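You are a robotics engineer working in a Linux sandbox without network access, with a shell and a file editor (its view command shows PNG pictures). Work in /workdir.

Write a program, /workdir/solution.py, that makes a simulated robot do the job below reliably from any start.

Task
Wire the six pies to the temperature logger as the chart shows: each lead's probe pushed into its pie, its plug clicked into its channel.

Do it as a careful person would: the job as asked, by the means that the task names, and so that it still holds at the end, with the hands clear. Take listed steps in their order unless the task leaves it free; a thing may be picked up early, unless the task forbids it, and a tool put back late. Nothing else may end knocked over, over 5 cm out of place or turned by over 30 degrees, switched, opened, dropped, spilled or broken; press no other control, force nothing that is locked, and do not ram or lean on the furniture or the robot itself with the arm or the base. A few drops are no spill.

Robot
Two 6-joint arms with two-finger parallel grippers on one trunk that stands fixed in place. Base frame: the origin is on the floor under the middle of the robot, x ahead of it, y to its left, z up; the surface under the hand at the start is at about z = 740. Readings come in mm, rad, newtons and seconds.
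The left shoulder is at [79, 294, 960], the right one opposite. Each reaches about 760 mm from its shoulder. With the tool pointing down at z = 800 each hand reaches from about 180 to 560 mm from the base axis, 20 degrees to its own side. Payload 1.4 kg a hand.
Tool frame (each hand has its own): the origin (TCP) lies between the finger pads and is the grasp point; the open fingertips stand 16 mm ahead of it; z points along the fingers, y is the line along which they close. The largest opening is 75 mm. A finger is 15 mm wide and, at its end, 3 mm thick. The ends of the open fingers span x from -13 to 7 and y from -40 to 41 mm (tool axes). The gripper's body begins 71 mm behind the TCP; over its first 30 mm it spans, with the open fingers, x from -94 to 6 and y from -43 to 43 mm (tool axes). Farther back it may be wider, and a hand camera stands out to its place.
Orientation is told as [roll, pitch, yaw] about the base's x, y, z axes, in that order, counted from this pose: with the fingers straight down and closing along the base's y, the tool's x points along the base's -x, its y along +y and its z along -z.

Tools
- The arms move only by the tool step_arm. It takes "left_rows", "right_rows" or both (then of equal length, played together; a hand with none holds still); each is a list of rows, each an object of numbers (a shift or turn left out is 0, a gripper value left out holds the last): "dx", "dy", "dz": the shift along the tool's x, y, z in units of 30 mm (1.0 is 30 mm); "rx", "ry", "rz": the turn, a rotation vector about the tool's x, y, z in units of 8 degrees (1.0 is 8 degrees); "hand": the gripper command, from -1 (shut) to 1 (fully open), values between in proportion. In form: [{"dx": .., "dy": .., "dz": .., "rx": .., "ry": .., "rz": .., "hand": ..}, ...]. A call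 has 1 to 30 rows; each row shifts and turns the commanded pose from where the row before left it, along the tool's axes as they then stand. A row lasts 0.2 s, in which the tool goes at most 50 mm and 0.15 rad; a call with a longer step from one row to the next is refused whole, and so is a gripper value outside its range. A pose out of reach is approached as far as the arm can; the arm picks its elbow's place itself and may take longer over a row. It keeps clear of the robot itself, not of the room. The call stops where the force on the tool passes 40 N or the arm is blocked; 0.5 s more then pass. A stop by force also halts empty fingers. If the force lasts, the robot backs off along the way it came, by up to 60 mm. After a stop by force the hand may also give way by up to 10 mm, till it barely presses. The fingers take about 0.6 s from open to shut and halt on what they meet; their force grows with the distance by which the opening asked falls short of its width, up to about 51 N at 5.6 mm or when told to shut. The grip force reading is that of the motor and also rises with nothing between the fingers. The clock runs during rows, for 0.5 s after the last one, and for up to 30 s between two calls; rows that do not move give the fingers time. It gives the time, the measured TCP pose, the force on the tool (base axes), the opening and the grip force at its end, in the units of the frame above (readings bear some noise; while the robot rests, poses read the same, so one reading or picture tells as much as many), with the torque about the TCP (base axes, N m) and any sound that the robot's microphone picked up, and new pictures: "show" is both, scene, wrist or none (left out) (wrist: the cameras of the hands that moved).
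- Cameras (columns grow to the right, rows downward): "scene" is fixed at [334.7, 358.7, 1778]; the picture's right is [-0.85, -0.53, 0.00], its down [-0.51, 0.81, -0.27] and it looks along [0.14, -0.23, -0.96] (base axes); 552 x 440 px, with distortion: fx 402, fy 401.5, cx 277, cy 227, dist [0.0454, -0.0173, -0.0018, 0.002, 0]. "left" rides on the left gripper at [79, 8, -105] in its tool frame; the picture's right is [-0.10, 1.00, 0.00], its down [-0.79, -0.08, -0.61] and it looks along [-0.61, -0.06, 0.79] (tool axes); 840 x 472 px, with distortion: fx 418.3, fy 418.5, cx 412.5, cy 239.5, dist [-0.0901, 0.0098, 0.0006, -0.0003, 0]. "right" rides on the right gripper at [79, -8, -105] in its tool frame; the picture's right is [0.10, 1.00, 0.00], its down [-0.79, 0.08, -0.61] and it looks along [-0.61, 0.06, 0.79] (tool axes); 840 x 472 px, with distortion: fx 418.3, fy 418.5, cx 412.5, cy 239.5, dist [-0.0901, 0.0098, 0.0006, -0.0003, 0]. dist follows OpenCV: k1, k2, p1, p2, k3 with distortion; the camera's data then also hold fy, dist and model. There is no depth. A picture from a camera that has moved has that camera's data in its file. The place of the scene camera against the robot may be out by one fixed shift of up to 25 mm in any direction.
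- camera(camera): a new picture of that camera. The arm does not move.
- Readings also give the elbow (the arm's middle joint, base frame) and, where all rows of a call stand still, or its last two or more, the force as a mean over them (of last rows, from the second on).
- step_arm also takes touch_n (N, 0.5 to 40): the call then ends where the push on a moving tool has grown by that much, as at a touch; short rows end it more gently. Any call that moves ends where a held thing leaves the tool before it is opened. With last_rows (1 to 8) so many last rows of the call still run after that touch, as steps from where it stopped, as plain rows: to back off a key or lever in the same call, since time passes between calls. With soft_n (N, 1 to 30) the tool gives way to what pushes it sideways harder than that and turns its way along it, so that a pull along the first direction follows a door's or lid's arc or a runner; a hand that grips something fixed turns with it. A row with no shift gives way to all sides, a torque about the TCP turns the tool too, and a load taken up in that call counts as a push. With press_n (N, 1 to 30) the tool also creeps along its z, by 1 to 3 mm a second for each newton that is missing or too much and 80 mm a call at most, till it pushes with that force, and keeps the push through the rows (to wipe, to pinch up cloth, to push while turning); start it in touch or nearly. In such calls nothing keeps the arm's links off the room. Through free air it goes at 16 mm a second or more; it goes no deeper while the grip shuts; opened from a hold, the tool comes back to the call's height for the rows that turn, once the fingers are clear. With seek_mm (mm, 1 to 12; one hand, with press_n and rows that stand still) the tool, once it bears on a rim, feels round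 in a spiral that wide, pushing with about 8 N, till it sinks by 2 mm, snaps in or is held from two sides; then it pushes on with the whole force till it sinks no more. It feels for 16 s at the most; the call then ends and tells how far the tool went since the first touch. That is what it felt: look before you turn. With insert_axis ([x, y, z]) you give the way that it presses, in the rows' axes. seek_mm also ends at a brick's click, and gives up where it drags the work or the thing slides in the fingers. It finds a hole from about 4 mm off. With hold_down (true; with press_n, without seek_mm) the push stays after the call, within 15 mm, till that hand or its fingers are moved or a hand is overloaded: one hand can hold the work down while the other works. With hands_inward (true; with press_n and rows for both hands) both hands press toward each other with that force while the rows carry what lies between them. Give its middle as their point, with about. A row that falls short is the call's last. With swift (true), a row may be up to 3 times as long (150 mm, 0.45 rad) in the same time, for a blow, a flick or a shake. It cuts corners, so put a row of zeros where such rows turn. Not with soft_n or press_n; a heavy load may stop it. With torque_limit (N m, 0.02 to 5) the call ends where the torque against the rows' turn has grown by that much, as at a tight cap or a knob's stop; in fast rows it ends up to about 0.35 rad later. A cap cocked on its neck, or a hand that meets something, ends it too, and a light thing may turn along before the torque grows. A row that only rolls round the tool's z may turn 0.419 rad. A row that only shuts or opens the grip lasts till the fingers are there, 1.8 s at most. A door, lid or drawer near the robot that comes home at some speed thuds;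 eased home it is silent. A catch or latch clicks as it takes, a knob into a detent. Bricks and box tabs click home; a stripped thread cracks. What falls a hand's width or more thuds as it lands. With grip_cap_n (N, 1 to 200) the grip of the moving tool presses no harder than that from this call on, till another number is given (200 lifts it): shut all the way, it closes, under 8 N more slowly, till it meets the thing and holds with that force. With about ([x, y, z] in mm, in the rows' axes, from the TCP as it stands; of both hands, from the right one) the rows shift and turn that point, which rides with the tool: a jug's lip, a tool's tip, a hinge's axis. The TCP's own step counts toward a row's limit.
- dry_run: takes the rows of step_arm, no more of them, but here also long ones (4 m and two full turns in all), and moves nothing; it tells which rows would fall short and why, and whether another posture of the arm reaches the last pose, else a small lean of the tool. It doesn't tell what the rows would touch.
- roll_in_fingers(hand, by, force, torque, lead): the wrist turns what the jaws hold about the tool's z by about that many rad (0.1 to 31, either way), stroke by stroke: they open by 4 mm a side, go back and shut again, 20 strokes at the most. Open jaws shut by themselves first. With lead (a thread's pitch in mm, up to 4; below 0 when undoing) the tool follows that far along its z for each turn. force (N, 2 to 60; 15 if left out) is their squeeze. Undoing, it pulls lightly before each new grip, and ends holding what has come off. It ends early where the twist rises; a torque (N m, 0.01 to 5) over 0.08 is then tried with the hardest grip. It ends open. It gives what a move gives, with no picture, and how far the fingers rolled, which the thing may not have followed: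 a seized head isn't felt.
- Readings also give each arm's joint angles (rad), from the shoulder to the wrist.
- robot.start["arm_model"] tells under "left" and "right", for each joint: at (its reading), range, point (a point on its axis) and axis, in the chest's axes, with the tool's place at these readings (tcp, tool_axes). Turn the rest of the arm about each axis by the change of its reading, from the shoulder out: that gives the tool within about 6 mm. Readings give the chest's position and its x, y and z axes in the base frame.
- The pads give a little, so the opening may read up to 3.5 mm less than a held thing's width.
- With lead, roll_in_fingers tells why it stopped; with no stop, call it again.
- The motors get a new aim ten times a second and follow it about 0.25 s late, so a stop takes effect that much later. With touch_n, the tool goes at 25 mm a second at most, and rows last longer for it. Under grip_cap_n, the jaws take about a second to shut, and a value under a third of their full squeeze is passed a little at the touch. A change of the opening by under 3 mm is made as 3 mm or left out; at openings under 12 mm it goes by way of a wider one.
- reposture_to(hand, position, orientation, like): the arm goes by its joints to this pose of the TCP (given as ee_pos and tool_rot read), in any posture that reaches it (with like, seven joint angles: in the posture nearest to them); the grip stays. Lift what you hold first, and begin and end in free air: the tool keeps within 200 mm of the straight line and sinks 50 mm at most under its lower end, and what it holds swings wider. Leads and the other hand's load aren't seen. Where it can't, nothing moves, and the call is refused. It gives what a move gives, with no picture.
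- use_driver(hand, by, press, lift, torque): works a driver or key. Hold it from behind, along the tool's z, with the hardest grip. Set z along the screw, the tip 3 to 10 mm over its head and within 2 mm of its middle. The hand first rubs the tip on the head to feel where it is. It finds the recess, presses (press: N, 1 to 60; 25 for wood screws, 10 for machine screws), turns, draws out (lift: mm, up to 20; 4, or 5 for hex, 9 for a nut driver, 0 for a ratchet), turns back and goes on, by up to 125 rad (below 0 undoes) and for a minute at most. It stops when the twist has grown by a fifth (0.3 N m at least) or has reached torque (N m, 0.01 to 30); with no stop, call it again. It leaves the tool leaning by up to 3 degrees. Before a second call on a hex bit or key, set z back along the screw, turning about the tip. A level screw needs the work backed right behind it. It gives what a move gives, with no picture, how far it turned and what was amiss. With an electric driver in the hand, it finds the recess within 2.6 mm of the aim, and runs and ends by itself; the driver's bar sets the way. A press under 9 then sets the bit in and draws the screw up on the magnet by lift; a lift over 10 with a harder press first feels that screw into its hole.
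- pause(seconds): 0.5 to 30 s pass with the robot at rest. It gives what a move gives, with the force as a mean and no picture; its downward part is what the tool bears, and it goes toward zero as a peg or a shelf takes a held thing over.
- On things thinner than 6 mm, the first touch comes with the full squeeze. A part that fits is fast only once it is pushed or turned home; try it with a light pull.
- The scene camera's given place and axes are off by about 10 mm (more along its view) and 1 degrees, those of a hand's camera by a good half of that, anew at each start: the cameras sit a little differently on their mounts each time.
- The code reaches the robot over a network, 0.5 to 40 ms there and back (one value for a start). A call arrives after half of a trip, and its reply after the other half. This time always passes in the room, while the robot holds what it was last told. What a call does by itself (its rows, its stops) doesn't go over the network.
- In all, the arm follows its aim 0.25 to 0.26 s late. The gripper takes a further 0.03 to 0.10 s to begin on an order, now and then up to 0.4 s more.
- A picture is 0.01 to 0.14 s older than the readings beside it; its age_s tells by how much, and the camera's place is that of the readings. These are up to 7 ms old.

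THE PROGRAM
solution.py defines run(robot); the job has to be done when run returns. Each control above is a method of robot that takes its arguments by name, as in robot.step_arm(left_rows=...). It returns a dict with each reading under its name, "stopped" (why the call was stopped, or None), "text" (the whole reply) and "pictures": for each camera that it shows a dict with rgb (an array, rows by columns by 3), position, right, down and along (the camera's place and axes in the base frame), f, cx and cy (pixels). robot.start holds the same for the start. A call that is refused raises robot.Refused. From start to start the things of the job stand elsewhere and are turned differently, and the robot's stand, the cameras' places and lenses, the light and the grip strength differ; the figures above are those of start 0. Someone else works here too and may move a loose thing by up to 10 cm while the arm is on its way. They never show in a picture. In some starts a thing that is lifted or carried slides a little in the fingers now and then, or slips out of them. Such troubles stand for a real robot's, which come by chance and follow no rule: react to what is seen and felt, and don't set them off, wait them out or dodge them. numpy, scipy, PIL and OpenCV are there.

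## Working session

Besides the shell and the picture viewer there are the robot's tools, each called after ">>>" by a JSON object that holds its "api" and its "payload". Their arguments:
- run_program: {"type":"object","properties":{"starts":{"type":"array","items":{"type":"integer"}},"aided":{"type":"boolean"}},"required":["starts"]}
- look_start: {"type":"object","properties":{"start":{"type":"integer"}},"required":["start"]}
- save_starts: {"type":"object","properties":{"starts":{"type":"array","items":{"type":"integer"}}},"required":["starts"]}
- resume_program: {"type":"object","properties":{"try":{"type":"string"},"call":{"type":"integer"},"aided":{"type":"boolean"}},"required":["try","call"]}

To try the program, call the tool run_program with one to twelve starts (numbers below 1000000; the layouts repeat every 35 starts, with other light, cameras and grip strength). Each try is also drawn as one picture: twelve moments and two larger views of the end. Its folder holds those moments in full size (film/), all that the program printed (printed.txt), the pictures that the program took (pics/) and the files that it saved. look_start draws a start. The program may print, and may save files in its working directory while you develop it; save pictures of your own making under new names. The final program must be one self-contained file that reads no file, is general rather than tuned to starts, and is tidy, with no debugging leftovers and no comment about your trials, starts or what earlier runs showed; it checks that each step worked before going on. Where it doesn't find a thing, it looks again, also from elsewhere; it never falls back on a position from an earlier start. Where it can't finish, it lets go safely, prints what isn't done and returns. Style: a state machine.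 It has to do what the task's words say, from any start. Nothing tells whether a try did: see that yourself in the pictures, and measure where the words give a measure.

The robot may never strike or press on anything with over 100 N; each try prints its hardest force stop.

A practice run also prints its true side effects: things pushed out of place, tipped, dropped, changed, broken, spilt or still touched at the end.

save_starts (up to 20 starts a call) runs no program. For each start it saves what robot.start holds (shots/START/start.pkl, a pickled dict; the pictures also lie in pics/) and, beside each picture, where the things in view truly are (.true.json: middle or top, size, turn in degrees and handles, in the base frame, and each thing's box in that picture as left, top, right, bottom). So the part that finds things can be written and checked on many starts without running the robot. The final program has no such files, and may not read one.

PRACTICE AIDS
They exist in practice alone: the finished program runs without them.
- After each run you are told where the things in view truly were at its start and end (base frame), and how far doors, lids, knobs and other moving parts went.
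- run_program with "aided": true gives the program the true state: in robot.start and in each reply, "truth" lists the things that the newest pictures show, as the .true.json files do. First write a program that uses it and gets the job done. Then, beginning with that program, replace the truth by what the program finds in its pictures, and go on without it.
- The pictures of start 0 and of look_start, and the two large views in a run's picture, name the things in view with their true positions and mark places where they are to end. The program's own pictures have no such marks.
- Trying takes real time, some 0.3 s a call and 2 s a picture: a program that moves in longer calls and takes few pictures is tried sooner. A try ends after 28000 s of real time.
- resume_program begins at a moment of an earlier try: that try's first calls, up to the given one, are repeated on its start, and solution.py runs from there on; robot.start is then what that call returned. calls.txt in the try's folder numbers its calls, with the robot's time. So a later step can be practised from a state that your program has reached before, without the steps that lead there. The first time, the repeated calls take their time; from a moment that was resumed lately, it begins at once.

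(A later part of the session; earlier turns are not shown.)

```bash
cd /workdir; cat dev/p7_insert.py dev/p8_job.py
```

```text
# ---------------------------------------------------------------- putting an end into its hole

FEELING_FORCE = 4.0
TESTING_FORCE = {"plug": 10.0, "probe": 5.5}
# Where the tip is set down, one touch after the other: beyond the hole as the camera sees it, and to its side.
TOUCHES = np.array([[5, 0, 0], [0, 0, 0], [0, 0, 0], [-1.5, 0, 0], [1.5, 0, 0], [-3, 1, 0], [3, -1, 0]])
OVER_LEADS = 905                         # height of the TCP at which the fingers clear the leads of standing ends


def upright_pose(held, tip, stance):
    """Pose of the hand that holds an end with its tip at a point.

    A stance is the hand's compass direction and the degrees by which the end leans from upright along it."""
    yaw, lean = np.moveaxis(stance, -1, 0)
    R = leaning(yaw, swing_of(held))
    R = rot(np.radians(lean)[..., None] * R[..., 1]) @ rot(np.cross(turn(R, held.axis), -UP)) @ R
    return tip - turn(R, held.tip), R


def stances(rig, arm, held, index, leans=(0,)):
    """Stances over a hole, and their merit: 1 with ample room, 0 or less with none."""
    hole, offsets = rig.holes[index], np.array(list(itertools.product(range(-40, 41, 10), leans)), float)
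    options = offsets + [heading(hole - arm.base), 0]
    over = lambda height: upright_pose(held, hole + height * UP, options)
    depth = PIN_LENGTH[held.kind]
    q, room = arm.reading_for(*over(-depth - 12))[2:]
    room = np.minimum(room, arm.room(*over(25)))
    gap = hand_clearance(rig, *over(-depth), RELEASE_OPENING)
    cramped = np.clip(.05 - room_from_frame(*arm.pushing(q, -20 * UP, held.tip), arm.side), 0, .15)
    merit = np.minimum(np.minimum((room - .02) / .07, (gap + 8) / 16), 1) - np.abs(offsets) @ [.005, .25]
    return options, np.where(room > .005, merit - 3 * cramped * np.clip(merit, 0, 1), -2)


def plan_swing(rig, arm, held, index):
    """The least swing that will do for a hole, the one that suits it best, and the largest."""
    swings = np.arange(22, 59, 3)
    merit = stances(rig, arm, swung(held, swings[:, None]), index)[1].max(1)
    good = swings[merit > min(.05, merit.max() - .3)]
    least, most = good.min() - 1, good.max() + 1
    wanted = min(max(31, least + 9), least + .45 * (most - least))
    H.log("swings", merit.round(1).tolist(), least, wanted, most)  # dev
    return min(least, wanted - 5), wanted, min(most + 1, max(42, wanted + 7))


def choose_stance(rig, arm, held, index, tried):
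    """The best stance over a hole, if possible one that differs from those that were tried."""
    hole = rig.holes[index]
    options, merit = stances(rig, arm, held, index, leans=(0, -2.5, 2.5, -4.5, 4.5))
    worn = sum(np.abs(options[:, 0] - stance[0]) < 15 for stance in tried)
    for k in np.argsort(.6 * worn - merit)[:20]:
        H.log("stance", options[k], f"merit {merit[k]:.2f}")  # dev
        heights = 26, -PIN_LENGTH[held.kind] - 15
        if merit[k] > -.8 and arm.reaches(*(upright_pose(held, hole + height * UP, options[k]) for height in heights)):
            return options[k]
    raise Trouble("the hand has no room over the hole")


def hover(rig, arm, held, index, tried):
    """Bring the held end upright over its hole, wherever that is now; the hole's place and the stance."""
    top, moved = rig.tops[index // 6], True
    low = np.interp(swing_of(held), (42, 54), (26, 16))      # any higher, the hole would be out of the picture
    for _ in range(4):
        hole, stance = rig.holes[index], choose_stance(rig, arm, held, index, tried)
        nearer = hole - 60 * unit((hole - arm.base) * [1, 1, 0])
        over = lambda height: nearest_in_reach(arm, *upright_pose(held, hole + height * UP, stance),
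                                               upright_pose(swung(held, 55), nearer + height * UP, stance))
        if rig.standing:
            arm.move(over(80), over(50), over(low))
        else:
            p, R = arm.pose          # a low way drags the lead's other end least
            arm.move(nearest_in_reach(arm, np.r_[p[:2], over(26)[0][2]], R, over(26)), over(26), over(low))
        view = arm.look()
        seen = top.sight(view, index)
        if seen is not None or not moved or top.holes_seen(view, top.pose, within=4):
            return hole if seen is None else seen, stance
        arm.move(over(80), viewpoint(arm, np.r_[top.pose[:2], top.z], 290, stance[0], 15, ahead=14))
        if not top.track(arm.look()):
            raise Trouble("the %s is not where it was" % top.name)
        moved = norm(rig.holes[index] - hole) > 5
    raise Trouble("the %s keeps moving" % top.name)


def tip_of(arm, held):
    return held.carried(*arm.pose).tip


def lift_off(arm, height):
    """Read positions that take the tool straight up to a height."""
    p = arm.read_pose[0]
    return np.array([p] + [np.r_[p[:2], height]] * 2)


def touch_down(arm, held, p, R):
    """Set the tip down at a read pose and lean on it lightly.

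    It comes in from one side each time, so that the joints' friction and play act alike."""
    way_in = np.array([[-4, 5, 9], [-4, 5, 9], [0, 0, 6], [0, 0, 3], [0, 0, 0], [0, 0, -3], [0, 0, -3]])
    way_in = p + way_in @ about_z(heading(p - arm.base)).T
    arm.press((np.vstack([lift_off(arm, p[2] + 9), way_in]), R), np.zeros(3))
    arm.press(arm.read_pose, [-FEELING_FORCE * UP] * 2, held.tip)


def brush_aside(arm, p, R):
    """Take the tip round a read pose, just above the top, so that no lead stays where the body would pinch it."""
    radii = np.r_[5, 8, np.full(9, 12), 6]
    circle = radii[:, None] * about_z(heading(arm.read_pose[0] - p) + 45 * np.arange(len(radii)))[..., 0]
    arm.press((np.r_[p[:2], arm.read_pose[0][2] + 2] + circle, R), np.zeros(3))


def is_caught(arm, held):
    """Whether the tip stays put when it is pushed to either side with hardly any weight on it."""
    p, R = arm.read_pose
    for sign, limit in ((1, 9), (-1, 13)):
        before = arm.read_pose[0]
        arm.press((p, R), [3 * sign * R[:, 1] - 1.5 * UP] * 2, held.tip)
        H.log("caught", f"{abs((arm.read_pose[0] - before) @ R[:, 1]):.1f}", arm.read_pose[0] - p, arm.force)  # dev
        if abs((arm.read_pose[0] - before) @ R[:, 1]) > limit:
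            return False
    arm.press((p, R), [-FEELING_FORCE * UP] * 2, held.tip)
    return True


def works_in(arm, held, level, miss):
    """Stir the tip toward a hole close by and push on it; whether it sinks below the top's level and is held there."""
    down, depth = -FEELING_FORCE * UP, lambda: level - tip_of(arm, held)[2]
    p, R = arm.read_pose
    if depth() < 5:
        sideways = np.r_[np.linspace(1.2, 2.2, 8), 0][:, None] * about_z(45 * np.arange(9))[..., 0]
        arm.press((p + np.clip(miss, -2, 2), R), down + sideways, held.tip)
        H.log("stir", f"{depth():.1f}", arm.read_pose[0] - p, arm.force)  # dev
    if depth() < 1:
        return False
    p, R = arm.read_pose
    arm.press((p - 2.5 * UP, R), [-TESTING_FORCE[held.kind] * UP] * 3, held.tip)
    H.log("sink", f"{depth():.1f}", arm.force)  # dev
    return arm.rig.snapped or depth() > 4.5 and is_caught(arm, held)


def enter(rig, arm, colour, held, index, hole, stance):
    """Try to bring the tip of the held end into its hole; the end in the tool frame, and whether it is in.

    The tip is first set down just beyond the hole, where the camera sees both on one level.
    Each further touch is aimed by what the last one missed."""
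    top = rig.tops[index // 6]
    arm.nudge(*upright_pose(held, hole + 13 * UP, stance))
    view = arm.look()
    held, seen = in_hand_again(view, colour, held), top.sight(view, index)
    hole = hole if seen is None else seen
    H.draw(view, [held.carried(*arm.pose)], "aim", 130, 2, [hole])  # dev
    axes, level = about_z(heading(hole - view.pos)), hole[2]
    p, R = arm.reading_near(*upright_pose(held, hole, stance))
    for count, offset in enumerate(TOUCHES @ axes.T):
        touch_down(arm, held, p + offset, R)
        view = arm.look()
        held = in_hand_again(view, colour, held)
        tip = tip_of(arm, held)
        seen = top.hole_near(view, index, tip - offset)
        miss = -offset if seen is None else np.clip(seen - tip, -10, 10)
        ahead, aside, _ = miss @ axes
        H.log("touch", count, f"miss {ahead:.1f} {aside:.1f} seen {seen is not None} depth {level - tip[2]:.1f} by reading", (hole - tip) @ axes, arm.force)  # dev
        H.draw(view, [held.carried(*arm.pose)], "touch", 130, 2, [tip + miss])  # dev
        if seen is not None and (ahead < -3 or abs(aside) > 2.5):
            level = tip[2]
        elif works_in(arm, held, level, miss):
            return held, True
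        p = p + offset + miss
        if count == 0 and rig.standing and level - tip_of(arm, held)[2] < 3:
            brush_aside(arm, p, R)
    arm.press((lift_off(arm, p[2] + 15), R), np.zeros(3))
    return held, False


def push_home(rig, arm, held):
    """Push an entered end straight down, harder and harder, until it snaps in and once more; whether it did."""
    p, R = arm.read_pose

    def press(force, ahead):
        reply = arm.press((np.r_[p[:2], arm.read_pose[0][2] - ahead], R), [-force * UP] * 3, held.tip)
        H.log("press", force, f"depth {(PIE_Z if held.kind == 'probe' else SOCKET_Z) - tip_of(arm, held)[2]:.1f}", arm.read_pose[0] - p, arm.force, reply["stopped"], rig.snapped)  # dev
        return not reply["stopped"] and norm((arm.read_pose[0] - p)[:2]) < 5 + force / 5

    for force in range(8 if held.kind == "probe" else 12, 37, 4):
        if not press(force, 3 if force < 10 else 2):
            break
        if rig.snapped:
            press(min(force + 4, max(force, 24)), 2)
            break
    if force > 12 and arm.force[2] > force / 2:
        press(force / 2, 0)
    press(4, 0)
    arm.relax()
    return rig.snapped


def withdraw(arm):
    """Open the fingers and draw them back along their length, so that they slip out from under any lead."""
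    arm.stay(2, opening=RELEASE_OPENING)
    p, R = arm.pose
    drawn = lambda height: nearest_in_reach(arm, p + R[:, 2] * height / R[2, 2], R, (p + height * UP, R))
    arm.move(drawn(18), step=12)
    arm.move(drawn(45), drawn(OVER_LEADS - p[2]), step=22)


def rise(arm):
    """Take the hand up over the leads, and point the fingers down, so that none stays hanging on them."""
    p, R = arm.pose
    p, R = nearest_in_reach(arm, np.r_[p[:2], max(p[2], OVER_LEADS + 10)], R, home_pose(arm))
    steep = leaning(heading(np.cross(R[:, 1], UP)), 0)
    easy = np.r_[arm.base[:2] + 260 * unit((p - arm.base)[:2]), OVER_LEADS + 10]
    arm.move((p, R), nearest_in_reach(arm, p, steep, (easy, steep)), step=30)


def draw_out(arm):
    """Lift the held end straight up, out of any hole that it is in; whether it came."""
    p, R = arm.pose
    for height in (12, 25, 40):
        arm.nudge(p + height * UP, R, free=False)
        if arm.pose[0][2] - p[2] < height - 11:
            return False
    return True


# ---------------------------------------------------------------- the job

# The chart: each lead's colour, its pie and its channel.
CHART = {"blue": ("A", 5), "black": ("B", 2), "purple": ("C", 6), "red": ("D", 3), "green": ("E", 1), "white": ("F", 4)}
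# The leads that are laid out on either side of the tin, from the tin outward.
LEADS = {"left": ("green", "blue", "red"), "right": ("black", "white", "purple")}


class Task:
    """One end to be put into its hole."""

    def __init__(self, arm, colour, kind):
        self.arm, self.colour, self.kind = arm, colour, kind
        pie, channel = CHART[colour]
        self.hole = "ABCDEF".index(pie) if kind == "probe" else 5 + channel
        self.partner = None                  # the lead's other end
        self.done = False
        self.failures = 0

    def __str__(self):
        return "the %s %s" % (self.colour, self.kind)


class Job:
    """The state machine. Each state is a method that returns the name of the next one."""

    TRIES = 4
    AFTER_TROUBLE = {"survey": "survey", "release": "retreat", "recover": "retreat", "retreat": "choose",
                     "inspect": "finish", "finish": None}

    def __init__(self, robot):
        self.rig = Rig(robot)
        self.tasks = []
        self.state = "survey"
        self.surveys = 0
        self.task = self.arm = self.end = self.held = self.landing = self.hole = None
        self.stances = []                    # those tried with the end that is held

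    def run(self):
        while self.state:
            H.state(self)  # dev
            try:
                self.state = getattr(self, self.state)()
            except (Trouble, self.rig.robot.Refused) as trouble:
                print("%s: %s" % (self.state, trouble))
                H.log("TROUBLE", trouble)  # dev
                self.state = self.AFTER_TROUBLE.get(self.state, "recover")

    def survey(self):
        rig, self.surveys = self.rig, self.surveys + 1
        if self.surveys > 2:
            return "finish"
        survey(rig)
        across = np.r_[PIE_GRID[:, 1], SOCKET_ROW[:, 1]]
        for arm in sorted(rig.arms, key=lambda arm: arm.side * rig.tin[1]):
            for colour in LEADS[arm.name]:
                probe, plug = Task(arm, colour, "probe"), Task(arm, colour, "plug")
                probe.partner, plug.partner = plug, probe
                self.tasks += sorted((probe, plug), key=lambda task: -arm.side * across[task.hole])
        # A lead that starts in the middle of the tin has the longest way over it, and so goes first.
        self.tasks.sort(key=lambda task: min(-task.arm.side * across[end.hole] for end in (task, task.partner)) < 0)
        return "choose"

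    def choose(self):
        waiting = [task for task in self.tasks if task.hole not in self.rig.standing and task.failures < self.TRIES]
        if not waiting:
            return "inspect"
        self.task = min(waiting, key=lambda task: task.failures // 2)
        if self.arm not in (None, self.task.arm):
            go_home(self.rig, self.arm)
        self.arm, self.held, self.rig.snapped = self.task.arm, None, False
        return "seek"

    def seek(self):
        task, arm = self.task, self.arm
        last = task.partner.hole in self.rig.standing
        out = min(230 + 75 * LEADS[arm.name].index(task.colour), 280 if last else 400)
        hint = np.array([380, self.rig.tin[1] + arm.side * out, AXIS_Z])
        kinds = (task.kind,) if last else (task.kind, task.partner.kind)
        self.end = seek(self.rig, arm, task.colour, kinds, hint)
        return "approach"

    def approach(self):
        self.end, *self.landing = approach(self.rig, self.arm, self.task.colour, self.end)
        return "pick"

    def pick(self):
        self.held = pick(self.arm, self.task.colour, self.end, *self.landing)
        return "swing"

    def swing(self):
        rig, arm, task = self.rig, self.arm, self.task
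        swings = plan_swing(rig, arm, self.held, task.hole)
        tether = rig.holes[task.partner.hole] + 42 * UP if task.partner.hole in rig.standing else None
        meet(rig, arm, self.held, tether)
        self.held = pivot(rig, arm, task.colour, self.held, *swings)
        part(rig, arm)
        self.held = in_hand(arm.look(), task.colour, self.held, (6, 3, 1, 0, 1), (4, 2.5, 2, .7, 2), trust=.5)
        self.stances = []
        return "hover"

    def hover(self):
        self.hole, stance = hover(self.rig, self.arm, self.held, self.task.hole, self.stances)
        self.stances.append(stance)
        return "enter"

    def enter(self):
        task, self.rig.snapped = self.task, False
        self.held, entered = enter(self.rig, self.arm, task.colour, self.held, task.hole, self.hole, self.stances[-1])
        if not entered and len(self.stances) == 3:
            raise Trouble("%s does not find its hole" % task)
        return "push" if entered else "hover"

    def push(self):
        for _ in range(3):
            if push_home(self.rig, self.arm, self.held):
                return "release"
            loosen(self.arm)                 # this lets the end line up with its hole
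            self.arm.stay(opening=0, grip_cap_n=FULL_GRIP)
        raise Trouble("%s does not snap in" % self.task)

    def release(self):
        self.task.done, self.held = self.rig.snapped, None
        self.rig.standing.add(self.task.hole)
        withdraw(self.arm)
        H.draw(self.arm.look(), [], "left", sc=1)  # dev
        rise(self.arm)
        return "choose"

    def recover(self):
        """Lay down what the hand holds, or leave it where it is if it is fast in its hole."""
        rig, arm, task = self.rig, self.arm, self.task
        task.failures += 1
        H.draw(arm.look(), [], "trouble", sc=1)  # dev
        arm.relax()
        if abs(rig.other(arm).pose[0][1] - home_pose(rig.other(arm))[0][1]) > 40:
            part(rig, arm)
        if self.held is None or not holding(arm):
            return "retreat"
        arm.stay(opening=0, grip_cap_n=FULL_GRIP)
        entered = norm(self.held.carried(*arm.pose).along(PIN_LENGTH[task.kind] / 2) - rig.holes[task.hole]) < 18
        if entered and (rig.snapped or not draw_out(arm)):
            arm.relax()
            return "release"
        rise(arm)
        set_down(rig, arm, self.held, self.end.grip)
        return "retreat"

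    def retreat(self):
        """Take both hands home, open, and see whether tin and logger are still in their places."""
        rig, arm = self.rig, self.arm
        arm.relax()
        arm.stay(2, opening=max(arm.width, RELEASE_OPENING))
        rise(arm)
        go_home(rig)
        look_over(rig)
        return "choose"

    def inspect(self):
        """See that no end has come out again."""
        go_home(self.rig)
        empty = look_over(self.rig)
        self.rig.standing -= empty
        for task in self.tasks:
            if task.hole in empty:
                task.done, task.failures = False, task.failures + 1
        return "choose" if empty else "finish"

    def finish(self):
        left = [str(task) for task in self.tasks if not task.done] if self.tasks else ["all of the wiring"]
        print("not done: " + ", ".join(left) if left else "all six pies are wired")
        go_home(self.rig)


def run(robot):
    robot = H.wrap(robot)  # dev
    Job(robot).run()
```

```bash
cd /workdir; cat dev/p1_geom.py dev/p2_arm.py
```

```text
import copy
import itertools

import cv2
import numpy as np
from scipy.optimize import least_squares
from scipy.spatial.transform import Rotation
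import harness as H  # dev

# Lengths are in mm, in the base frame unless said otherwise.
TABLE_Z = 740.0
PIE_Z = 791.6                    # height of the pies' holes
SOCKET_Z = PIE_Z + 3.4           # height of the logger's top
PIE_PITCH, SOCKET_PITCH = 82.0, 36.0
PIE_GRID = PIE_PITCH * np.array([[x, y, 0] for x in (.5, -.5) for y in (1, 0, -1)])   # A..F
SOCKET_ROW = SOCKET_PITCH * np.array([[0, 2.5 - i, 0] for i in range(6)])             # 1..6
FINGERTIP = np.array([6.0, 1.5, 15.5])   # corner seen by the hand's camera, y beyond half the opening
FULL_OPENING = 75.0
UP = np.array([0.0, 0.0, 1.0])
FINGERS_DOWN = np.diag([-1.0, 1.0, -1.0])


# ---------------------------------------------------------------- geometry

def unit(v):
    v = np.asarray(v, float)
    return v / np.maximum(np.linalg.norm(v, axis=-1, keepdims=True), 1e-9)


def norm(v):
    return np.linalg.norm(v, axis=-1)


def rot(w):
    """Rotation matrices of rotation vectors."""
    w = np.asarray(w, float)
    return Rotation.from_rotvec(w.reshape(-1, 3)).as_matrix().reshape(w.shape + (3,))


def rotvec(R):
    return Rotation.from_matrix(R.reshape(-1, 3, 3)).as_rotvec().reshape(R.shape[:-1])


def turn(R, v):
    return (R @ np.asarray(v, float)[..., None])[..., 0]


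def inverse(R):
    return np.swapaxes(R, -1, -2)


def orthonormal(columns):
    u, _, v = np.linalg.svd(np.array(columns, float).T)
    return u @ v


def about_z(degrees):
    return rot(np.multiply.outer(np.radians(degrees), UP))


def about_y(degrees):
    return rot(np.multiply.outer(np.radians(degrees), [0, 1, 0]))


def leaning(yaw, tilt):
    """Tool axes with the fingers leaning from straight down toward the compass direction yaw."""
    return about_z(yaw) @ about_y(-np.asarray(tilt)) @ FINGERS_DOWN


def heading(v):
    return np.degrees(np.arctan2(v[..., 1], v[..., 0]))


def angle_between(a, b):
    return np.degrees(np.arccos(np.clip(np.sum(unit(a) * unit(b), -1), -1, 1)))


def placed(points, pose, z):
    """Points of a thing that stands at pose = (x, y, yaw) at height z."""
    return points @ about_z(pose[2]).T + [pose[0], pose[1], z]


def plane_grid(x0, x1, y0, y1, z, step):
    x, y = np.meshgrid(np.arange(x0, x1, step), np.arange(y0, y1, step), indexing="ij")
    return np.stack([x, y, np.full(x.shape, float(z))], -1)


# ---------------------------------------------------------------- arm model

class Kinematics:
    """The nominal arm; every method works on stacks of postures."""

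    def __init__(self, model, chest):
        self.used = [i for i, axis in enumerate(model["axis"]) if np.any(axis)]
        self.at = np.array(model["at"])[self.used]
        self.low, self.high = np.array(model["range"])[self.used].T
        self.points = np.array(model["point"])[self.used] + chest
        self.axes = unit(np.array(model["axis"])[self.used])
        self.tcp = np.array(model["tcp"]) + chest
        self.tool = orthonormal(model["tool_axes"])

    def forward(self, q):
        """TCP, tool axes, and a point on and the direction of each joint's axis."""
        q = np.asarray(q, float)
        turns = rot((q - self.at)[..., None] * self.axes)
        R = np.broadcast_to(np.eye(3), q.shape[:-1] + (3, 3))
        t = np.zeros(q.shape[:-1] + (3,))
        points, axes = [], []
        for k in range(6):
            points.append(R @ self.points[k] + t)
            axes.append(R @ self.axes[k])
            R = R @ turns[..., k, :, :]
            t = points[-1] - R @ self.points[k]
        return R @ self.tcp + t, R @ self.tool, np.stack(points, -2), np.stack(axes, -2)

    def solve(self, p, R, start=None):
        """Joint angles for poses, and their distance (rad) from the limits: below 0 if out of reach."""
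        shape = np.broadcast_shapes(np.shape(p)[:-1], np.shape(R)[:-2])
        q = np.broadcast_to(self.at if start is None else start, shape + (6,)).copy()
        weight = np.array([1, 1, 1, 200, 200, 200.0])
        for _ in range(30):
            now_p, now_R, points, axes = self.forward(q)
            error = np.concatenate([p - now_p, rotvec(R @ inverse(now_R))], -1) * weight
            if norm(error).max() < .03:
                break
            Jt = np.concatenate([np.cross(axes, now_p[..., None, :] - points), axes], -1) * weight
            step = np.linalg.solve(Jt @ inverse(Jt) + 30 * np.eye(6), Jt @ error[..., None])[..., 0]
            step /= np.maximum(1, np.abs(step).max(-1, keepdims=True) / .4)
            q = np.clip(q + step, self.low, self.high)
        room = np.minimum(q - self.low, self.high - q)
        room[..., 2] = np.minimum(room[..., 2], .5 * (q[..., 2] - .3))     # a stretched elbow is a limit too
        return q, np.where(norm(error) < 1, room.min(-1), -.01 * norm(error))


class Posture:
    """What the error model needs to know of joint angles q, last moved in the given directions."""

    MIDDLE = np.array([.5, .5, 1.3, 1.1, 1.57, 0])

    def __init__(self, kin, q, direction):
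        p, R, self.points, self.axes = kin.forward(q)
        P, A = self.points, self.axes
        masses = [(1.0, (P[..., 1, :] + P[..., 2, :]) / 2), (.9, (P[..., 2, :] + P[..., 3, :]) / 2),
                  (.4, P[..., 4, :]), (.4, P[..., 5, :]), (.7, p + R @ [-40, 0, -90])]
        torque = np.zeros(np.shape(q))
        for link, (mass, centre) in enumerate(masses):
            moment = np.cross(centre[..., None, :] - P, -9.81e-3 * mass * UP)
            torque += np.sum(moment * A, -1) * (np.arange(6) <= link + 1)
        d = q - self.MIDDLE
        self.terms = np.stack([np.ones_like(d), d, np.sin(2 * d), np.cos(2 * d), torque,
                               np.tanh(torque / .1), direction + 0 * d], -2)
        along = np.stack([np.broadcast_to([1.0, 0, 0], p.shape), A[..., 0, :], unit(P[..., 2, :] - P[..., 1, :]),
                          A[..., 4, :], A[..., 3, :], A[..., 4, :]], -2)
        self.across = np.stack([along, np.cross(A, along)], -3)


class Errors:
    """How the true arm and its camera differ from their readings; a vector with a prior.

    It holds the camera's mount, a shift of the arm's base, each joint's angle error as a sum
    of the terms of Posture, and the skew of each joint's axis. Angles are in degrees."""

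    MEAN = np.concatenate([np.zeros(9), np.zeros(24), [0, 0, .3, .3, 0, 0], [0, .05, 0, .1, .05, .05],
                           [-.11, -.04, 0, -.03, -.08, -.02], np.zeros(12)])
    SPREAD = np.concatenate([[7, 7, 9, .9, .9, .9, 1.5, 1.5, 1.5], [2] * 6, [.9] * 6, [.3] * 12,
                             [.01, .2, .3, .6, .5, .3], [.01, .1, .1, .2, .25, .4], [.04] * 6, [.4] * 12])

    def __init__(self, values):
        self.values = values

    def correct(self, posture, p, R):
        """True pose of something on the hand that is read at (p, R)."""
        x = self.values
        angle = np.sum(posture.terms * x[9:51].reshape(7, 6), -2)
        skew = np.sum(posture.across * x[51:].reshape(2, 6, 1), -3)
        turns = rot(np.radians(posture.axes * angle[..., None] + skew))
        for k in range(5, -1, -1):
            pivot = posture.points[..., k, :]
            p, R = pivot + turn(turns[..., k, :, :], p - pivot), turns[..., k, :, :] @ R
        return p + x[6:9], R

    def mounted(self, p, R):
        """Pose of the camera that is said to be at (p, R), as it really sits on its mount."""
        return p + R @ self.values[:3], R @ rot(np.radians(self.values[3:6]))


# ---------------------------------------------------------------- pictures

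class View:
    """A picture with its camera's lens and pose (pos, and R with the columns right, down, along)."""

    def __init__(self, picture):
        self.rgb = picture["rgb"]
        self.focal = np.array([picture["f"], picture.get("fy", picture["f"])])
        self.centre = np.array([picture["cx"], picture["cy"]])
        self.dist = np.array(picture.get("dist", np.zeros(5)), float)
        self.pos = np.array(picture["position"], float)
        self.R = orthonormal([picture["right"], picture["down"], picture["along"]])

    def pixels(self, local):
        z = np.maximum(local[..., 2], 1e-3)
        x, y = local[..., 0] / z, local[..., 1] / z
        r2 = np.minimum(x * x + y * y, 2.5)
        k1, k2, p1, p2, k3 = self.dist
        gain = 1 + r2 * (k1 + r2 * (k2 + r2 * k3))
        return np.stack([x * gain + 2 * p1 * x * y + p2 * (r2 + 2 * x * x),
                         y * gain + p1 * (r2 + 2 * y * y) + 2 * p2 * x * y], -1) * self.focal + self.centre

    def project(self, points):
        return self.pixels((np.asarray(points, float) - self.pos) @ self.R)

    def inside(self, uv, border=1):
        size = np.array(self.rgb.shape[1::-1])
        return np.all((uv >= border) & (uv <= size - 1 - border), -1)

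    def rays(self, uv):
        K = np.array([[self.focal[0], 0, self.centre[0]], [0, self.focal[1], self.centre[1]], [0, 0, 1]])
        xy = cv2.undistortPoints(np.array(uv, float).reshape(-1, 1, 2), K, self.dist).reshape(-1, 2)
        return unit(np.c_[xy, np.ones(len(xy))] @ self.R.T).reshape(np.shape(uv)[:-1] + (3,))

    def on_plane(self, uv, z):
        rays = self.rays(uv)
        return self.pos + rays * ((z - self.pos[2]) / rays[..., 2])[..., None]

    def sample(self, points, image=None):
        """The picture's values at a 2-D array of points, and which of them are in view."""
        uv = self.project(points).astype(np.float32)
        image = self.rgb if image is None else image
        return cv2.remap(image, uv[..., 0], uv[..., 1], cv2.INTER_LINEAR), self.inside(uv)


def silhouette(view, parts):
    """Where a picture shows convex parts, given by their corners."""
    mask = np.zeros(view.rgb.shape[:2], np.uint8)
    for corners in parts:
        if np.min((corners - view.pos) @ view.R[:, 2]) > 5:
            cv2.fillConvexPoly(mask, cv2.convexHull(np.int32(np.round(view.project(corners)))), 1)
    return mask


def box_corners(low, high):
    return np.array(list(itertools.product(*zip(low, high))), float)


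def box_distance(points, low, high):
    """Distance of points from a box; below 0 inside it."""
    outside = np.maximum(low - points, points - high)
    return norm(np.maximum(outside, 0)) + np.minimum(outside.max(-1), 0)


def ring_kernel(inner, outer):
    n = int(outer) + 1
    radius = np.hypot(*np.mgrid[-n:n + 1, -n:n + 1])
    return ((radius >= inner) & (radius <= outer)).astype(np.uint8)


def find_holes(view, kind, middle, half):
    """Pixels of the round holes of pies (grey on crust) or sockets (dark on white) in a patch."""
    step = .7
    z = PIE_Z if kind == "pie" else SOCKET_Z
    grid = plane_grid(middle[0] - half[0], middle[0] + half[0], middle[1] - half[1], middle[1] + half[1], z, step)
    image, seen = view.sample(grid)
    red, green, blue = cv2.split(cv2.GaussianBlur(image.astype(np.float32) + 3, (0, 0), .6 / step))
    warmth = (red - blue) / (red + blue)
    if kind == "pie":
        level, fits, kernel = red - blue, seen & (warmth > .2), ring_kernel(4.8 / step, 8 / step)
    else:
        level, fits, kernel = green, seen & (warmth < .22) & (green > 45), ring_kernel(5.3 / step, 6.3 / step)
    around = cv2.erode(level * fits, kernel)
    score = (around - level) / np.maximum(cv2.dilate(level, kernel), 5) * (around > 8)
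    n = int(4.5 / step)
    offsets = np.stack(np.mgrid[-n:n + 1, -n:n + 1], -1)
    holes = []
    for i, j in np.argwhere((score == cv2.dilate(score, np.ones((11, 11)))) & (score > .2)):
        if n <= i < score.shape[0] - n and n <= j < score.shape[1] - n:
            depth = (around[i, j] - level[i - n:i + n + 1, j - n:j + n + 1]) / (around[i, j] - level[i, j])
            weight = np.clip(depth - .25, 0, .5) * (norm(offsets) <= n)
            if 2 * step * np.sqrt(np.sum(weight > .25) / np.pi) > 2.9:
                holes.append(grid[i, j] + np.r_[step * np.tensordot(weight, offsets) / weight.sum(), 0])
    return view.project(np.reshape(holes, (-1, 3)))


def match_pattern(model, found, reach, warp, tolerance):
    """Pairs {model index: found index} under the best shift (up to reach) and turn or scale (up to warp)."""
    model, found = model[:, 0] + 1j * model[:, 1], found[:, 0] + 1j * found[:, 1]
    best, pairs = 0, {}
    for i, j in itertools.combinations(range(len(model)), 2):
        factor = (found[:, None] - found[None]) / (model[i] - model[j])
        for a, b in np.argwhere(np.abs(factor - 1) < warp):
            moved = (model - model[i]) * factor[a, b] + found[a]
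            shift = abs(moved.mean() - model.mean())
            gaps = np.abs(moved[:, None] - found[None])
            near = gaps.min(1) < tolerance
            score = near.sum() - gaps.min(1)[near].sum() / tolerance / 3 - .4 * shift / reach
            if shift < reach and score > best:
                best, pairs = score, {k: gaps[k].argmin() for k in np.flatnonzero(near)}
    return pairs


def find_fingertip(rgb, guess):
    """Pixel of the tip of a dark finger that points up the picture near guess, or None."""
    x0, y0 = int(guess[0]) - 50, int(guess[1]) - 55
    patch = cv2.GaussianBlur(rgb[y0:y0 + 135, x0:x0 + 100, 0].astype(np.float32), (0, 0), .7)
    patch = cv2.resize(patch, None, fx=4, fy=4, interpolation=cv2.INTER_CUBIC)
    dark, light = np.percentile(patch[-120:], 12), np.median(patch[:240])
    mask = cv2.morphologyEx((patch < .55 * dark + .45 * light).astype(np.uint8), cv2.MORPH_OPEN, np.ones((7, 7)))
    count, labels, stats, _ = cv2.connectedComponentsWithStats(mask)
    rooted = [i for i in range(1, count) if stats[i, 1] + stats[i, 3] == mask.shape[0]]
    if not rooted or light < 1.8 * dark:
        return None
    mask = labels == max(rooted, key=lambda i: stats[i, 4])
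    width = mask.sum(1) / 4
    top = np.argmax(width >= 3)
    if top < 8 or top + 100 >= len(width) or not (8 < width[top + 40] < 21 and 14 < width[top + 100] < 40):
        return None
    column = np.nonzero(mask[top + 8:top + 20])[1].mean()
    return np.array([x0, y0]) + (np.array([column, top]) + .5) / 4 - .5


# ---------------------------------------------------------------- the arms

STIFFNESS = np.array([80.0, 80, 80, 12, 10, 10])                 # of the joints, N m/rad
STICKING = np.radians([.22, .33, .18, .25, .2, .25])              # how far each joint trails its aim
# The controller keeps these spheres round the left hand (centre in its tool frame, radius) out of these boxes.
HAND_SPHERES = np.array([[76, 14, -132, 46], [-30, 20, -65, 75], [-30, -20, -65, 75], [-12, 49, -187, 28],
                         [-12, -49, -187, 28], [4, 38, -4, 34], [4, -38, -4, 34]], float)
FRAME_BOXES = np.array([[[-500, -420, 0], [142, 420, 845]], [[-500, 266, 0], [89, 334, 983]]], float)


class Trouble(Exception):
    """A step did not work."""


def room_from_frame(p, R, side):
    """How far a hand stays from the robot's own frame, with 200 mm counted like a radian of a joint's room."""
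< truncated lines 336-409 >
....reading_for(*pose)[:2] for pose in poses])

    def path(self, waypoints, step=44.0):
        """Poses to command, a row apart, through true waypoints: straight, or by the joints where they must."""
        poses, (p0, R0), q0 = [], self.commanded, self.q
        for p, R in waypoints:
            p1, R1, q1, room = self.reading_for(p, R)
            if room < 0:
                raise Trouble("a pose is out of the %s arm's reach" % self.name)
            swing = rotvec(R0.T @ R1)
            n = max(1, int(np.ceil(max(norm(p1 - p0) / step, norm(swing) / min(.13, step / 150)))))
            share = np.arange(1, n + 1)[:, None] / n
            ps, Rs = p0 + share * (p1 - p0), R0 @ rot(share * swing)
            if n > 2 and self.kin.solve(ps, Rs, q0 + share * (q1 - q0))[1].min() < .005:
                share = np.arange(1, 2 * n + 1)[:, None] / (2 * n)
                ps, Rs = self.kin.forward(q0 + share * (q1 - q0))[:2]
                ps[-1], Rs[-1] = p1, R1
            poses += zip(ps, Rs)
            p0, R0, q0 = p1, R1, q1
        return poses

    def in_short_steps(self, poses):
        """The poses to command, with more between them where a row would be too long."""
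        steps = []
        for (p0, R0), (p1, R1) in zip([self.commanded] + poses, poses):
            swing = rotvec(R0.T @ R1)
            n = int(max(norm(p1 - p0) / 46, norm(swing) / .14)) + 1
            steps += [(p0 + k / n * (p1 - p0), R0 @ rot(k / n * swing)) for k in range(1, n + 1)]
        return steps

    def rows(self, poses, opening=None):
        """Rows of step_arm that lead through poses to command."""
        rows = []
        for p, R in poses:
            p0, R0 = self.commanded
            values = np.r_[(p - p0) @ R0 / 30, np.degrees(rotvec(R0.T @ R)) / 8]
            rows.append(dict(zip(("dx", "dy", "dz", "rx", "ry", "rz"), map(float, values))))
            if opening is not None:
                rows[-1]["hand"] = 2 * opening / FULL_OPENING - 1
            self.commanded = p, R
        return rows

    def move(self, *waypoints, step=44.0, opening=None, **options):
        return self.rig.drive({self: self.path(waypoints, step)}, opening, **options)

    def get_in_step(self):
        """Command the present aim outright, so that the rows start from a known one again."""
        p, R = self.commanded
        angles = Rotation.from_matrix(R @ FINGERS_DOWN).as_euler("xyz")
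        like = np.insert(self.q, 2, 0)
        self.read(self.rig.robot.reposture_to(hand=self.name, position=p.tolist(), orientation=angles.tolist(), like=like.tolist()))
        self.in_step = True
        H.log("in step", self.name, self.read_pose[0] - p)  # dev

    def joints_for(self, pose):
        return self.kin.solve(*pose, self.q)[0]

    def learn_sag(self, way, trust):
        """Note how far the joints hang from their aims, having last moved the given way (-1 to 1)."""
        trailing = self.joints_for(self.commanded) - self.joints_for(self.read_pose)
        self.sag = self.sag + trust * (trailing - STICKING * way - self.sag)

    def reading_near(self, p, R):
        """The pose that will be read at a true pose nearby."""
        now_p, now_R = self.pose
        return self.read_pose[0] + p - now_p, R @ now_R.T @ self.read_pose[1]

    def nudge(self, p, R, free=True, step=10.0):
        """A short move to a true pose that allows for the joints' sag and friction."""
        q, goal = self.joints_for(self.read_pose), self.joints_for(self.reading_near(p, R))
        way = np.sign(goal - q) * (np.abs(goal - q) > .0005)
        distance = norm(p - self.pose[0])
        if distance > 60:
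            raise Trouble("the %s arm has not followed its commands" % self.name)
        shares = np.r_[np.linspace(0, 1, 2 + int(distance / step))[1:], 1]
        aims = q + shares[:, None] * (goal - q) + self.sag + STICKING * way
        reply = self.rig.drive({self: list(zip(*self.kin.forward(aims)[:2]))}, contact=True)
        if free and not reply["stopped"]:
            self.learn_sag(way, .5 * np.abs(way))
        H.log("nudge", self.name, f"asked {distance:.1f} left", p - self.pose[0], "F", self.force)  # dev
        return reply

    def settle(self, p, R, tolerance=.6, rounds=3):
        """Bring the tool close to a true pose nearby."""
        for _ in range(rounds):
            if norm(self.pose[0] - p) > tolerance:
                self.nudge(p, R)

    def pushing(self, q, force, point, wrist=1.0):
        """The pose to command for a push at a point of the tool, at joint angles q; the wrist does this share of its part."""
        p, R, points, axes = self.kin.forward(q)
        torques = turn(np.cross(axes, ((p + turn(R, point))[..., None, :] - points) / 1000), force)
        return self.kin.forward(q + self.sag + torques / STIFFNESS * np.repeat([1, wrist], 3))[:2]

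    def press(self, read_pose, forces, point=np.zeros(3)):
        """Command the tool to stay at a read pose, or pass through several, and push with one force after the other.

        Such a command lies far beyond the tool, and must not be one that the controller would cut short."""
        q = self.joints_for(read_pose)
        if q.ndim > 1:
            q = q + STICKING * np.tanh(np.diff(q, axis=0, prepend=[self.joints_for(self.read_pose)]) / .0005)
        for wrist in (1, .85, .7, .5, .25):
            poses = list(zip(*self.pushing(q, np.asarray(forces), point, wrist)))
            if not np.any(forces) or self.accepts(poses):
                if wrist < 1: H.log("wrist", wrist)  # dev
                return self.rig.drive({self: poses}, contact=True)
        raise Trouble("the %s arm has no room to push" % self.name)

    def relax(self):
        """Stop pushing on whatever the tool touches."""
        self.press(self.read_pose, np.zeros((2, 3)))
        if norm(self.force) > 10:
            self.get_in_step()

    def stay(self, rows=1, opening=None, **options):
        return self.rig.drive({self: [self.commanded] * rows}, opening, contact=True, **options)

    def view(self, picture):
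        view = View(picture)
        view.arm, view.q, view.direction = self, self.q, self.direction
        view.width, view.read_pose = self.width, (view.pos, view.R)
        view.wood, view.mount = self.wood, self.camera_mount
        self.locate(view)
        return view

    def locate(self, view):
        posture = Posture(self.kin, view.q, view.direction)
        view.pos, view.R = self.errors.correct(posture, *self.errors.mounted(*view.read_pose))

    def look(self):
        reply = self.rig.robot.camera(camera=self.name)
        view = self.view(reply["pictures"][self.name])
        H.seen(view)  # dev
        return view

    def measure_fingertips(self, view):
        p, R = self.camera_mount
        for sign in (-1, 1):
            point = (FINGERTIP + [0, view.width / 2, 0]) * [1, sign, 1]
            pixel = find_fingertip(view.rgb, view.pixels((point - p) @ R))
            if pixel is not None:
                self.fingertips.append((point, pixel))


class Rig:
    """Both arms, and the tin and the logger by which they are calibrated."""

    def __init__(self, robot):
        self.robot = robot
        self.arms = self.left, self.right = Arm(self, "left"), Arm(self, "right")
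        self.lens = View(robot.start["pictures"]["left"])
        self.tin = self.logger = None        # x, y, yaw
        self.tops = None
        self.standing = set()                # the holes in which ends stand
        self.snapped = False                 # whether a snap has been heard since this was cleared

    def other(self, arm):
        return self.right if arm is self.left else self.left

    def drive(self, paths, opening=None, contact=False, resume=True, **options):
        """Play paths of one or both arms; the last call's reply.

        Unless contact is meant, a stop is Trouble, and a call that ends early for another reason is resumed once."""
        before = {arm: arm.commanded for arm in paths}
        paths = {arm: arm.in_short_steps(path) for arm, path in paths.items()}
        count = min(max(map(len, paths.values())), 30)
        rows = {arm.name + "_rows": arm.rows((path + path[-1:] * count)[:count], opening) for arm, path in paths.items()}
        reply = self.robot.step_arm(**rows, **options)
        for arm in self.arms:
            arm.read(reply)
        self.snapped |= "snap" in reply["text"]
        rest, fell_short = {}, False
        for arm, path in paths.items():
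            (p, R), played = arm.read_pose, [before[arm]] + path[:count]
            gaps = [max(norm(p - aim_p), 220 * norm(rotvec(R.T @ aim_R))) for aim_p, aim_R in played]
            rest[arm] = path[count:]
            if reply["stopped"] or not contact and gaps[-1] > 20:
                H.log("RESYNC", arm.name, reply["stopped"], p - played[-1][0], [l for l in reply["text"].split("\n") if "[" not in l and "width" not in l and "force:" not in l])  # dev
                arm.commanded, arm.in_step, arm.sag = arm.read_pose, False, arm.sag * bool(reply["stopped"])
                rest[arm], fell_short = path[np.argmin(gaps):] * resume, True
            elif not contact:
                way = np.tanh((arm.joints_for(played[-1]) - arm.joints_for(played[-2])) / STICKING)
                arm.learn_sag(way, float(np.abs(way).max() > .5))
        if reply["stopped"] and not contact:
            raise Trouble(reply["stopped"])
        rest = {arm: path for arm, path in rest.items() if path and not reply["stopped"]}
        return self.drive(rest, opening, contact, resume and not fell_short, **options) if rest else reply

    @property
    def holes(self):
        """Pies A to F, then sockets 1 to 6."""
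        return self.holes_at(self.tin, self.logger)

    @staticmethod
    def holes_at(tin, logger):
        return np.vstack([placed(PIE_GRID, tin, PIE_Z), placed(SOCKET_ROW, logger, SOCKET_Z)])

    def boxes(self):
        """Pose, lowest and highest corner of the tin, its pies, the logger and the chart behind it."""
        return [(self.tin, [-96, -128, TABLE_Z], [81, 128, 777]), (self.tin, [-74, -115, 777], [74, 115, 795]),
                (self.logger, [-30, -123, TABLE_Z], [60, 123, SOCKET_Z]), (self.logger, [85, -165, TABLE_Z], [150, 165, 950])]

    def clearance(self, points):
        """Distance of points from the boxes and the standing ends; below 0 inside them."""
        distances = []
        for hole in self.holes[list(self.standing)]:
            offset = points - hole
            offset[..., 2] = np.maximum(offset[..., 2] - 42, 0)
            distances.append(norm(offset) - BODY_RADIUS)
        for pose, low, high in self.boxes():
            distances.append(box_distance((points - [pose[0], pose[1], 0]) @ about_z(pose[2]), low, high))
        return np.min(distances, 0)

    def calibrate(self):
        """Fit both arms' errors and the places of tin and logger to everything that was measured."""
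        size = len(Errors.MEAN)
        data = []
        for arm in self.arms:
            views = arm.sightings
            seen = [(i, k, uv) for i, view in enumerate(views) for k, uv in view.holes.items()]
            stack = lambda get: np.array([get(view) for view in views])
            posture = Posture(arm.kin, stack(lambda v: v.q), stack(lambda v: v.direction)) if views else None
            data.append((posture, stack(lambda v: v.read_pose[0]), stack(lambda v: v.read_pose[1]),
                         [np.array(c) for c in zip(*seen)], [np.array(c) for c in zip(*arm.fingertips)]))
        places = np.r_[self.tin, self.logger]

        def misfit(x, which):
            posture, p, R, seen, tips = data[which]
            scaled = x[6 + which * size:][:size]
            errors, parts = Errors(Errors.MEAN + scaled * Errors.SPREAD), [np.zeros((0, 2))]
            if seen:
                p, R = errors.correct(posture, *errors.mounted(p, R))
                index, hole, uv = seen
                points = self.holes_at(x[:3], x[3:6])[hole]
                parts.append((self.lens.pixels(turn(inverse(R[index]), points - p[index])) - uv) / .7)
            if tips:
                p, R = errors.mounted(*self.arms[which].mount)
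                parts.append((self.lens.pixels((tips[0] - p) @ R) - tips[1]) / .5)
            r = np.vstack(parts).ravel()
            return np.r_[r / (1 + r * r / 16) ** .25, scaled]

        x = np.concatenate([places] + [(arm.errors.values - Errors.MEAN) / Errors.SPREAD for arm in self.arms])
        for _ in range(6):
            normal, gradient = np.diag(np.r_[np.full(6, 1e-3), np.zeros(2 * size)]), np.zeros(len(x))
            for which in (0, 1):
                free = np.r_[:6, 6 + which * size:6 + (which + 1) * size]
                r = misfit(x, which)
                J = np.array([misfit(x + 1e-3 * (np.arange(len(x)) == k), which) - r for k in free]) / 1e-3
                normal[np.ix_(free, free)] += J @ J.T
                gradient[free] += J @ r
            step = np.linalg.solve(normal, gradient)
            x = x - step
            if np.abs(step).max() < .05:
                break
        self.tin, self.logger = x[:3], x[3:6]
        for which, arm in enumerate(self.arms):
            arm.errors = Errors(Errors.MEAN + x[6 + which * size:][:size] * Errors.SPREAD)
            for view in arm.sightings:
                arm.locate(view)

    def fit_view(self, view, points, pixels, spread=(30, 6)):
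        """Correct a view's pose by known points; the largest misfit in pixels."""
        p, R = view.pos, view.R

        def misfit(x):
            view.pos, view.R = p + x[:3], rot(np.radians(x[3:])) @ R
            return np.r_[(view.project(points) - pixels).ravel() / .3, x / np.repeat(spread, 3)]

        misfit(least_squares(misfit, np.zeros(6)).x)
        return norm(view.project(points) - pixels).max()

    def row_is_known(self):
        return any(max(view.holes) > 5 for arm in self.arms for view in arm.sightings)

    def identify_holes(self, view, reach, warp):
        """Set view.holes = {index in self.holes: pixel} for the holes that the view shows.

        A part of the row of sockets counts only where it cannot be mistaken for another part."""
        holes, view.holes = self.holes, {}
        for first, kind, half in ((0, "pie", (85, 115)), (6, "socket", (45, 110))):
            pattern, pairs = holes[first:first + 6], {}
            pixels = find_holes(view, kind, pattern.mean(0), np.add(half, max(reach, 25)))
            if len(pixels) >= 3:
                pairs = match_pattern(pattern, view.on_plane(pixels, pattern[0, 2]), reach, warp, 3 + 30 * warp)
            if len(pairs) >= (3 if kind == "pie" or reach < SOCKET_PITCH / 2 else 6):
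                view.holes.update({first + k: pixels[j] for k, j in pairs.items()})
                self.fit_view(view, holes[list(view.holes)], np.array(list(view.holes.values())))
                reach = 14
            reach = reach if self.row_is_known() else 60
        return view.holes
```

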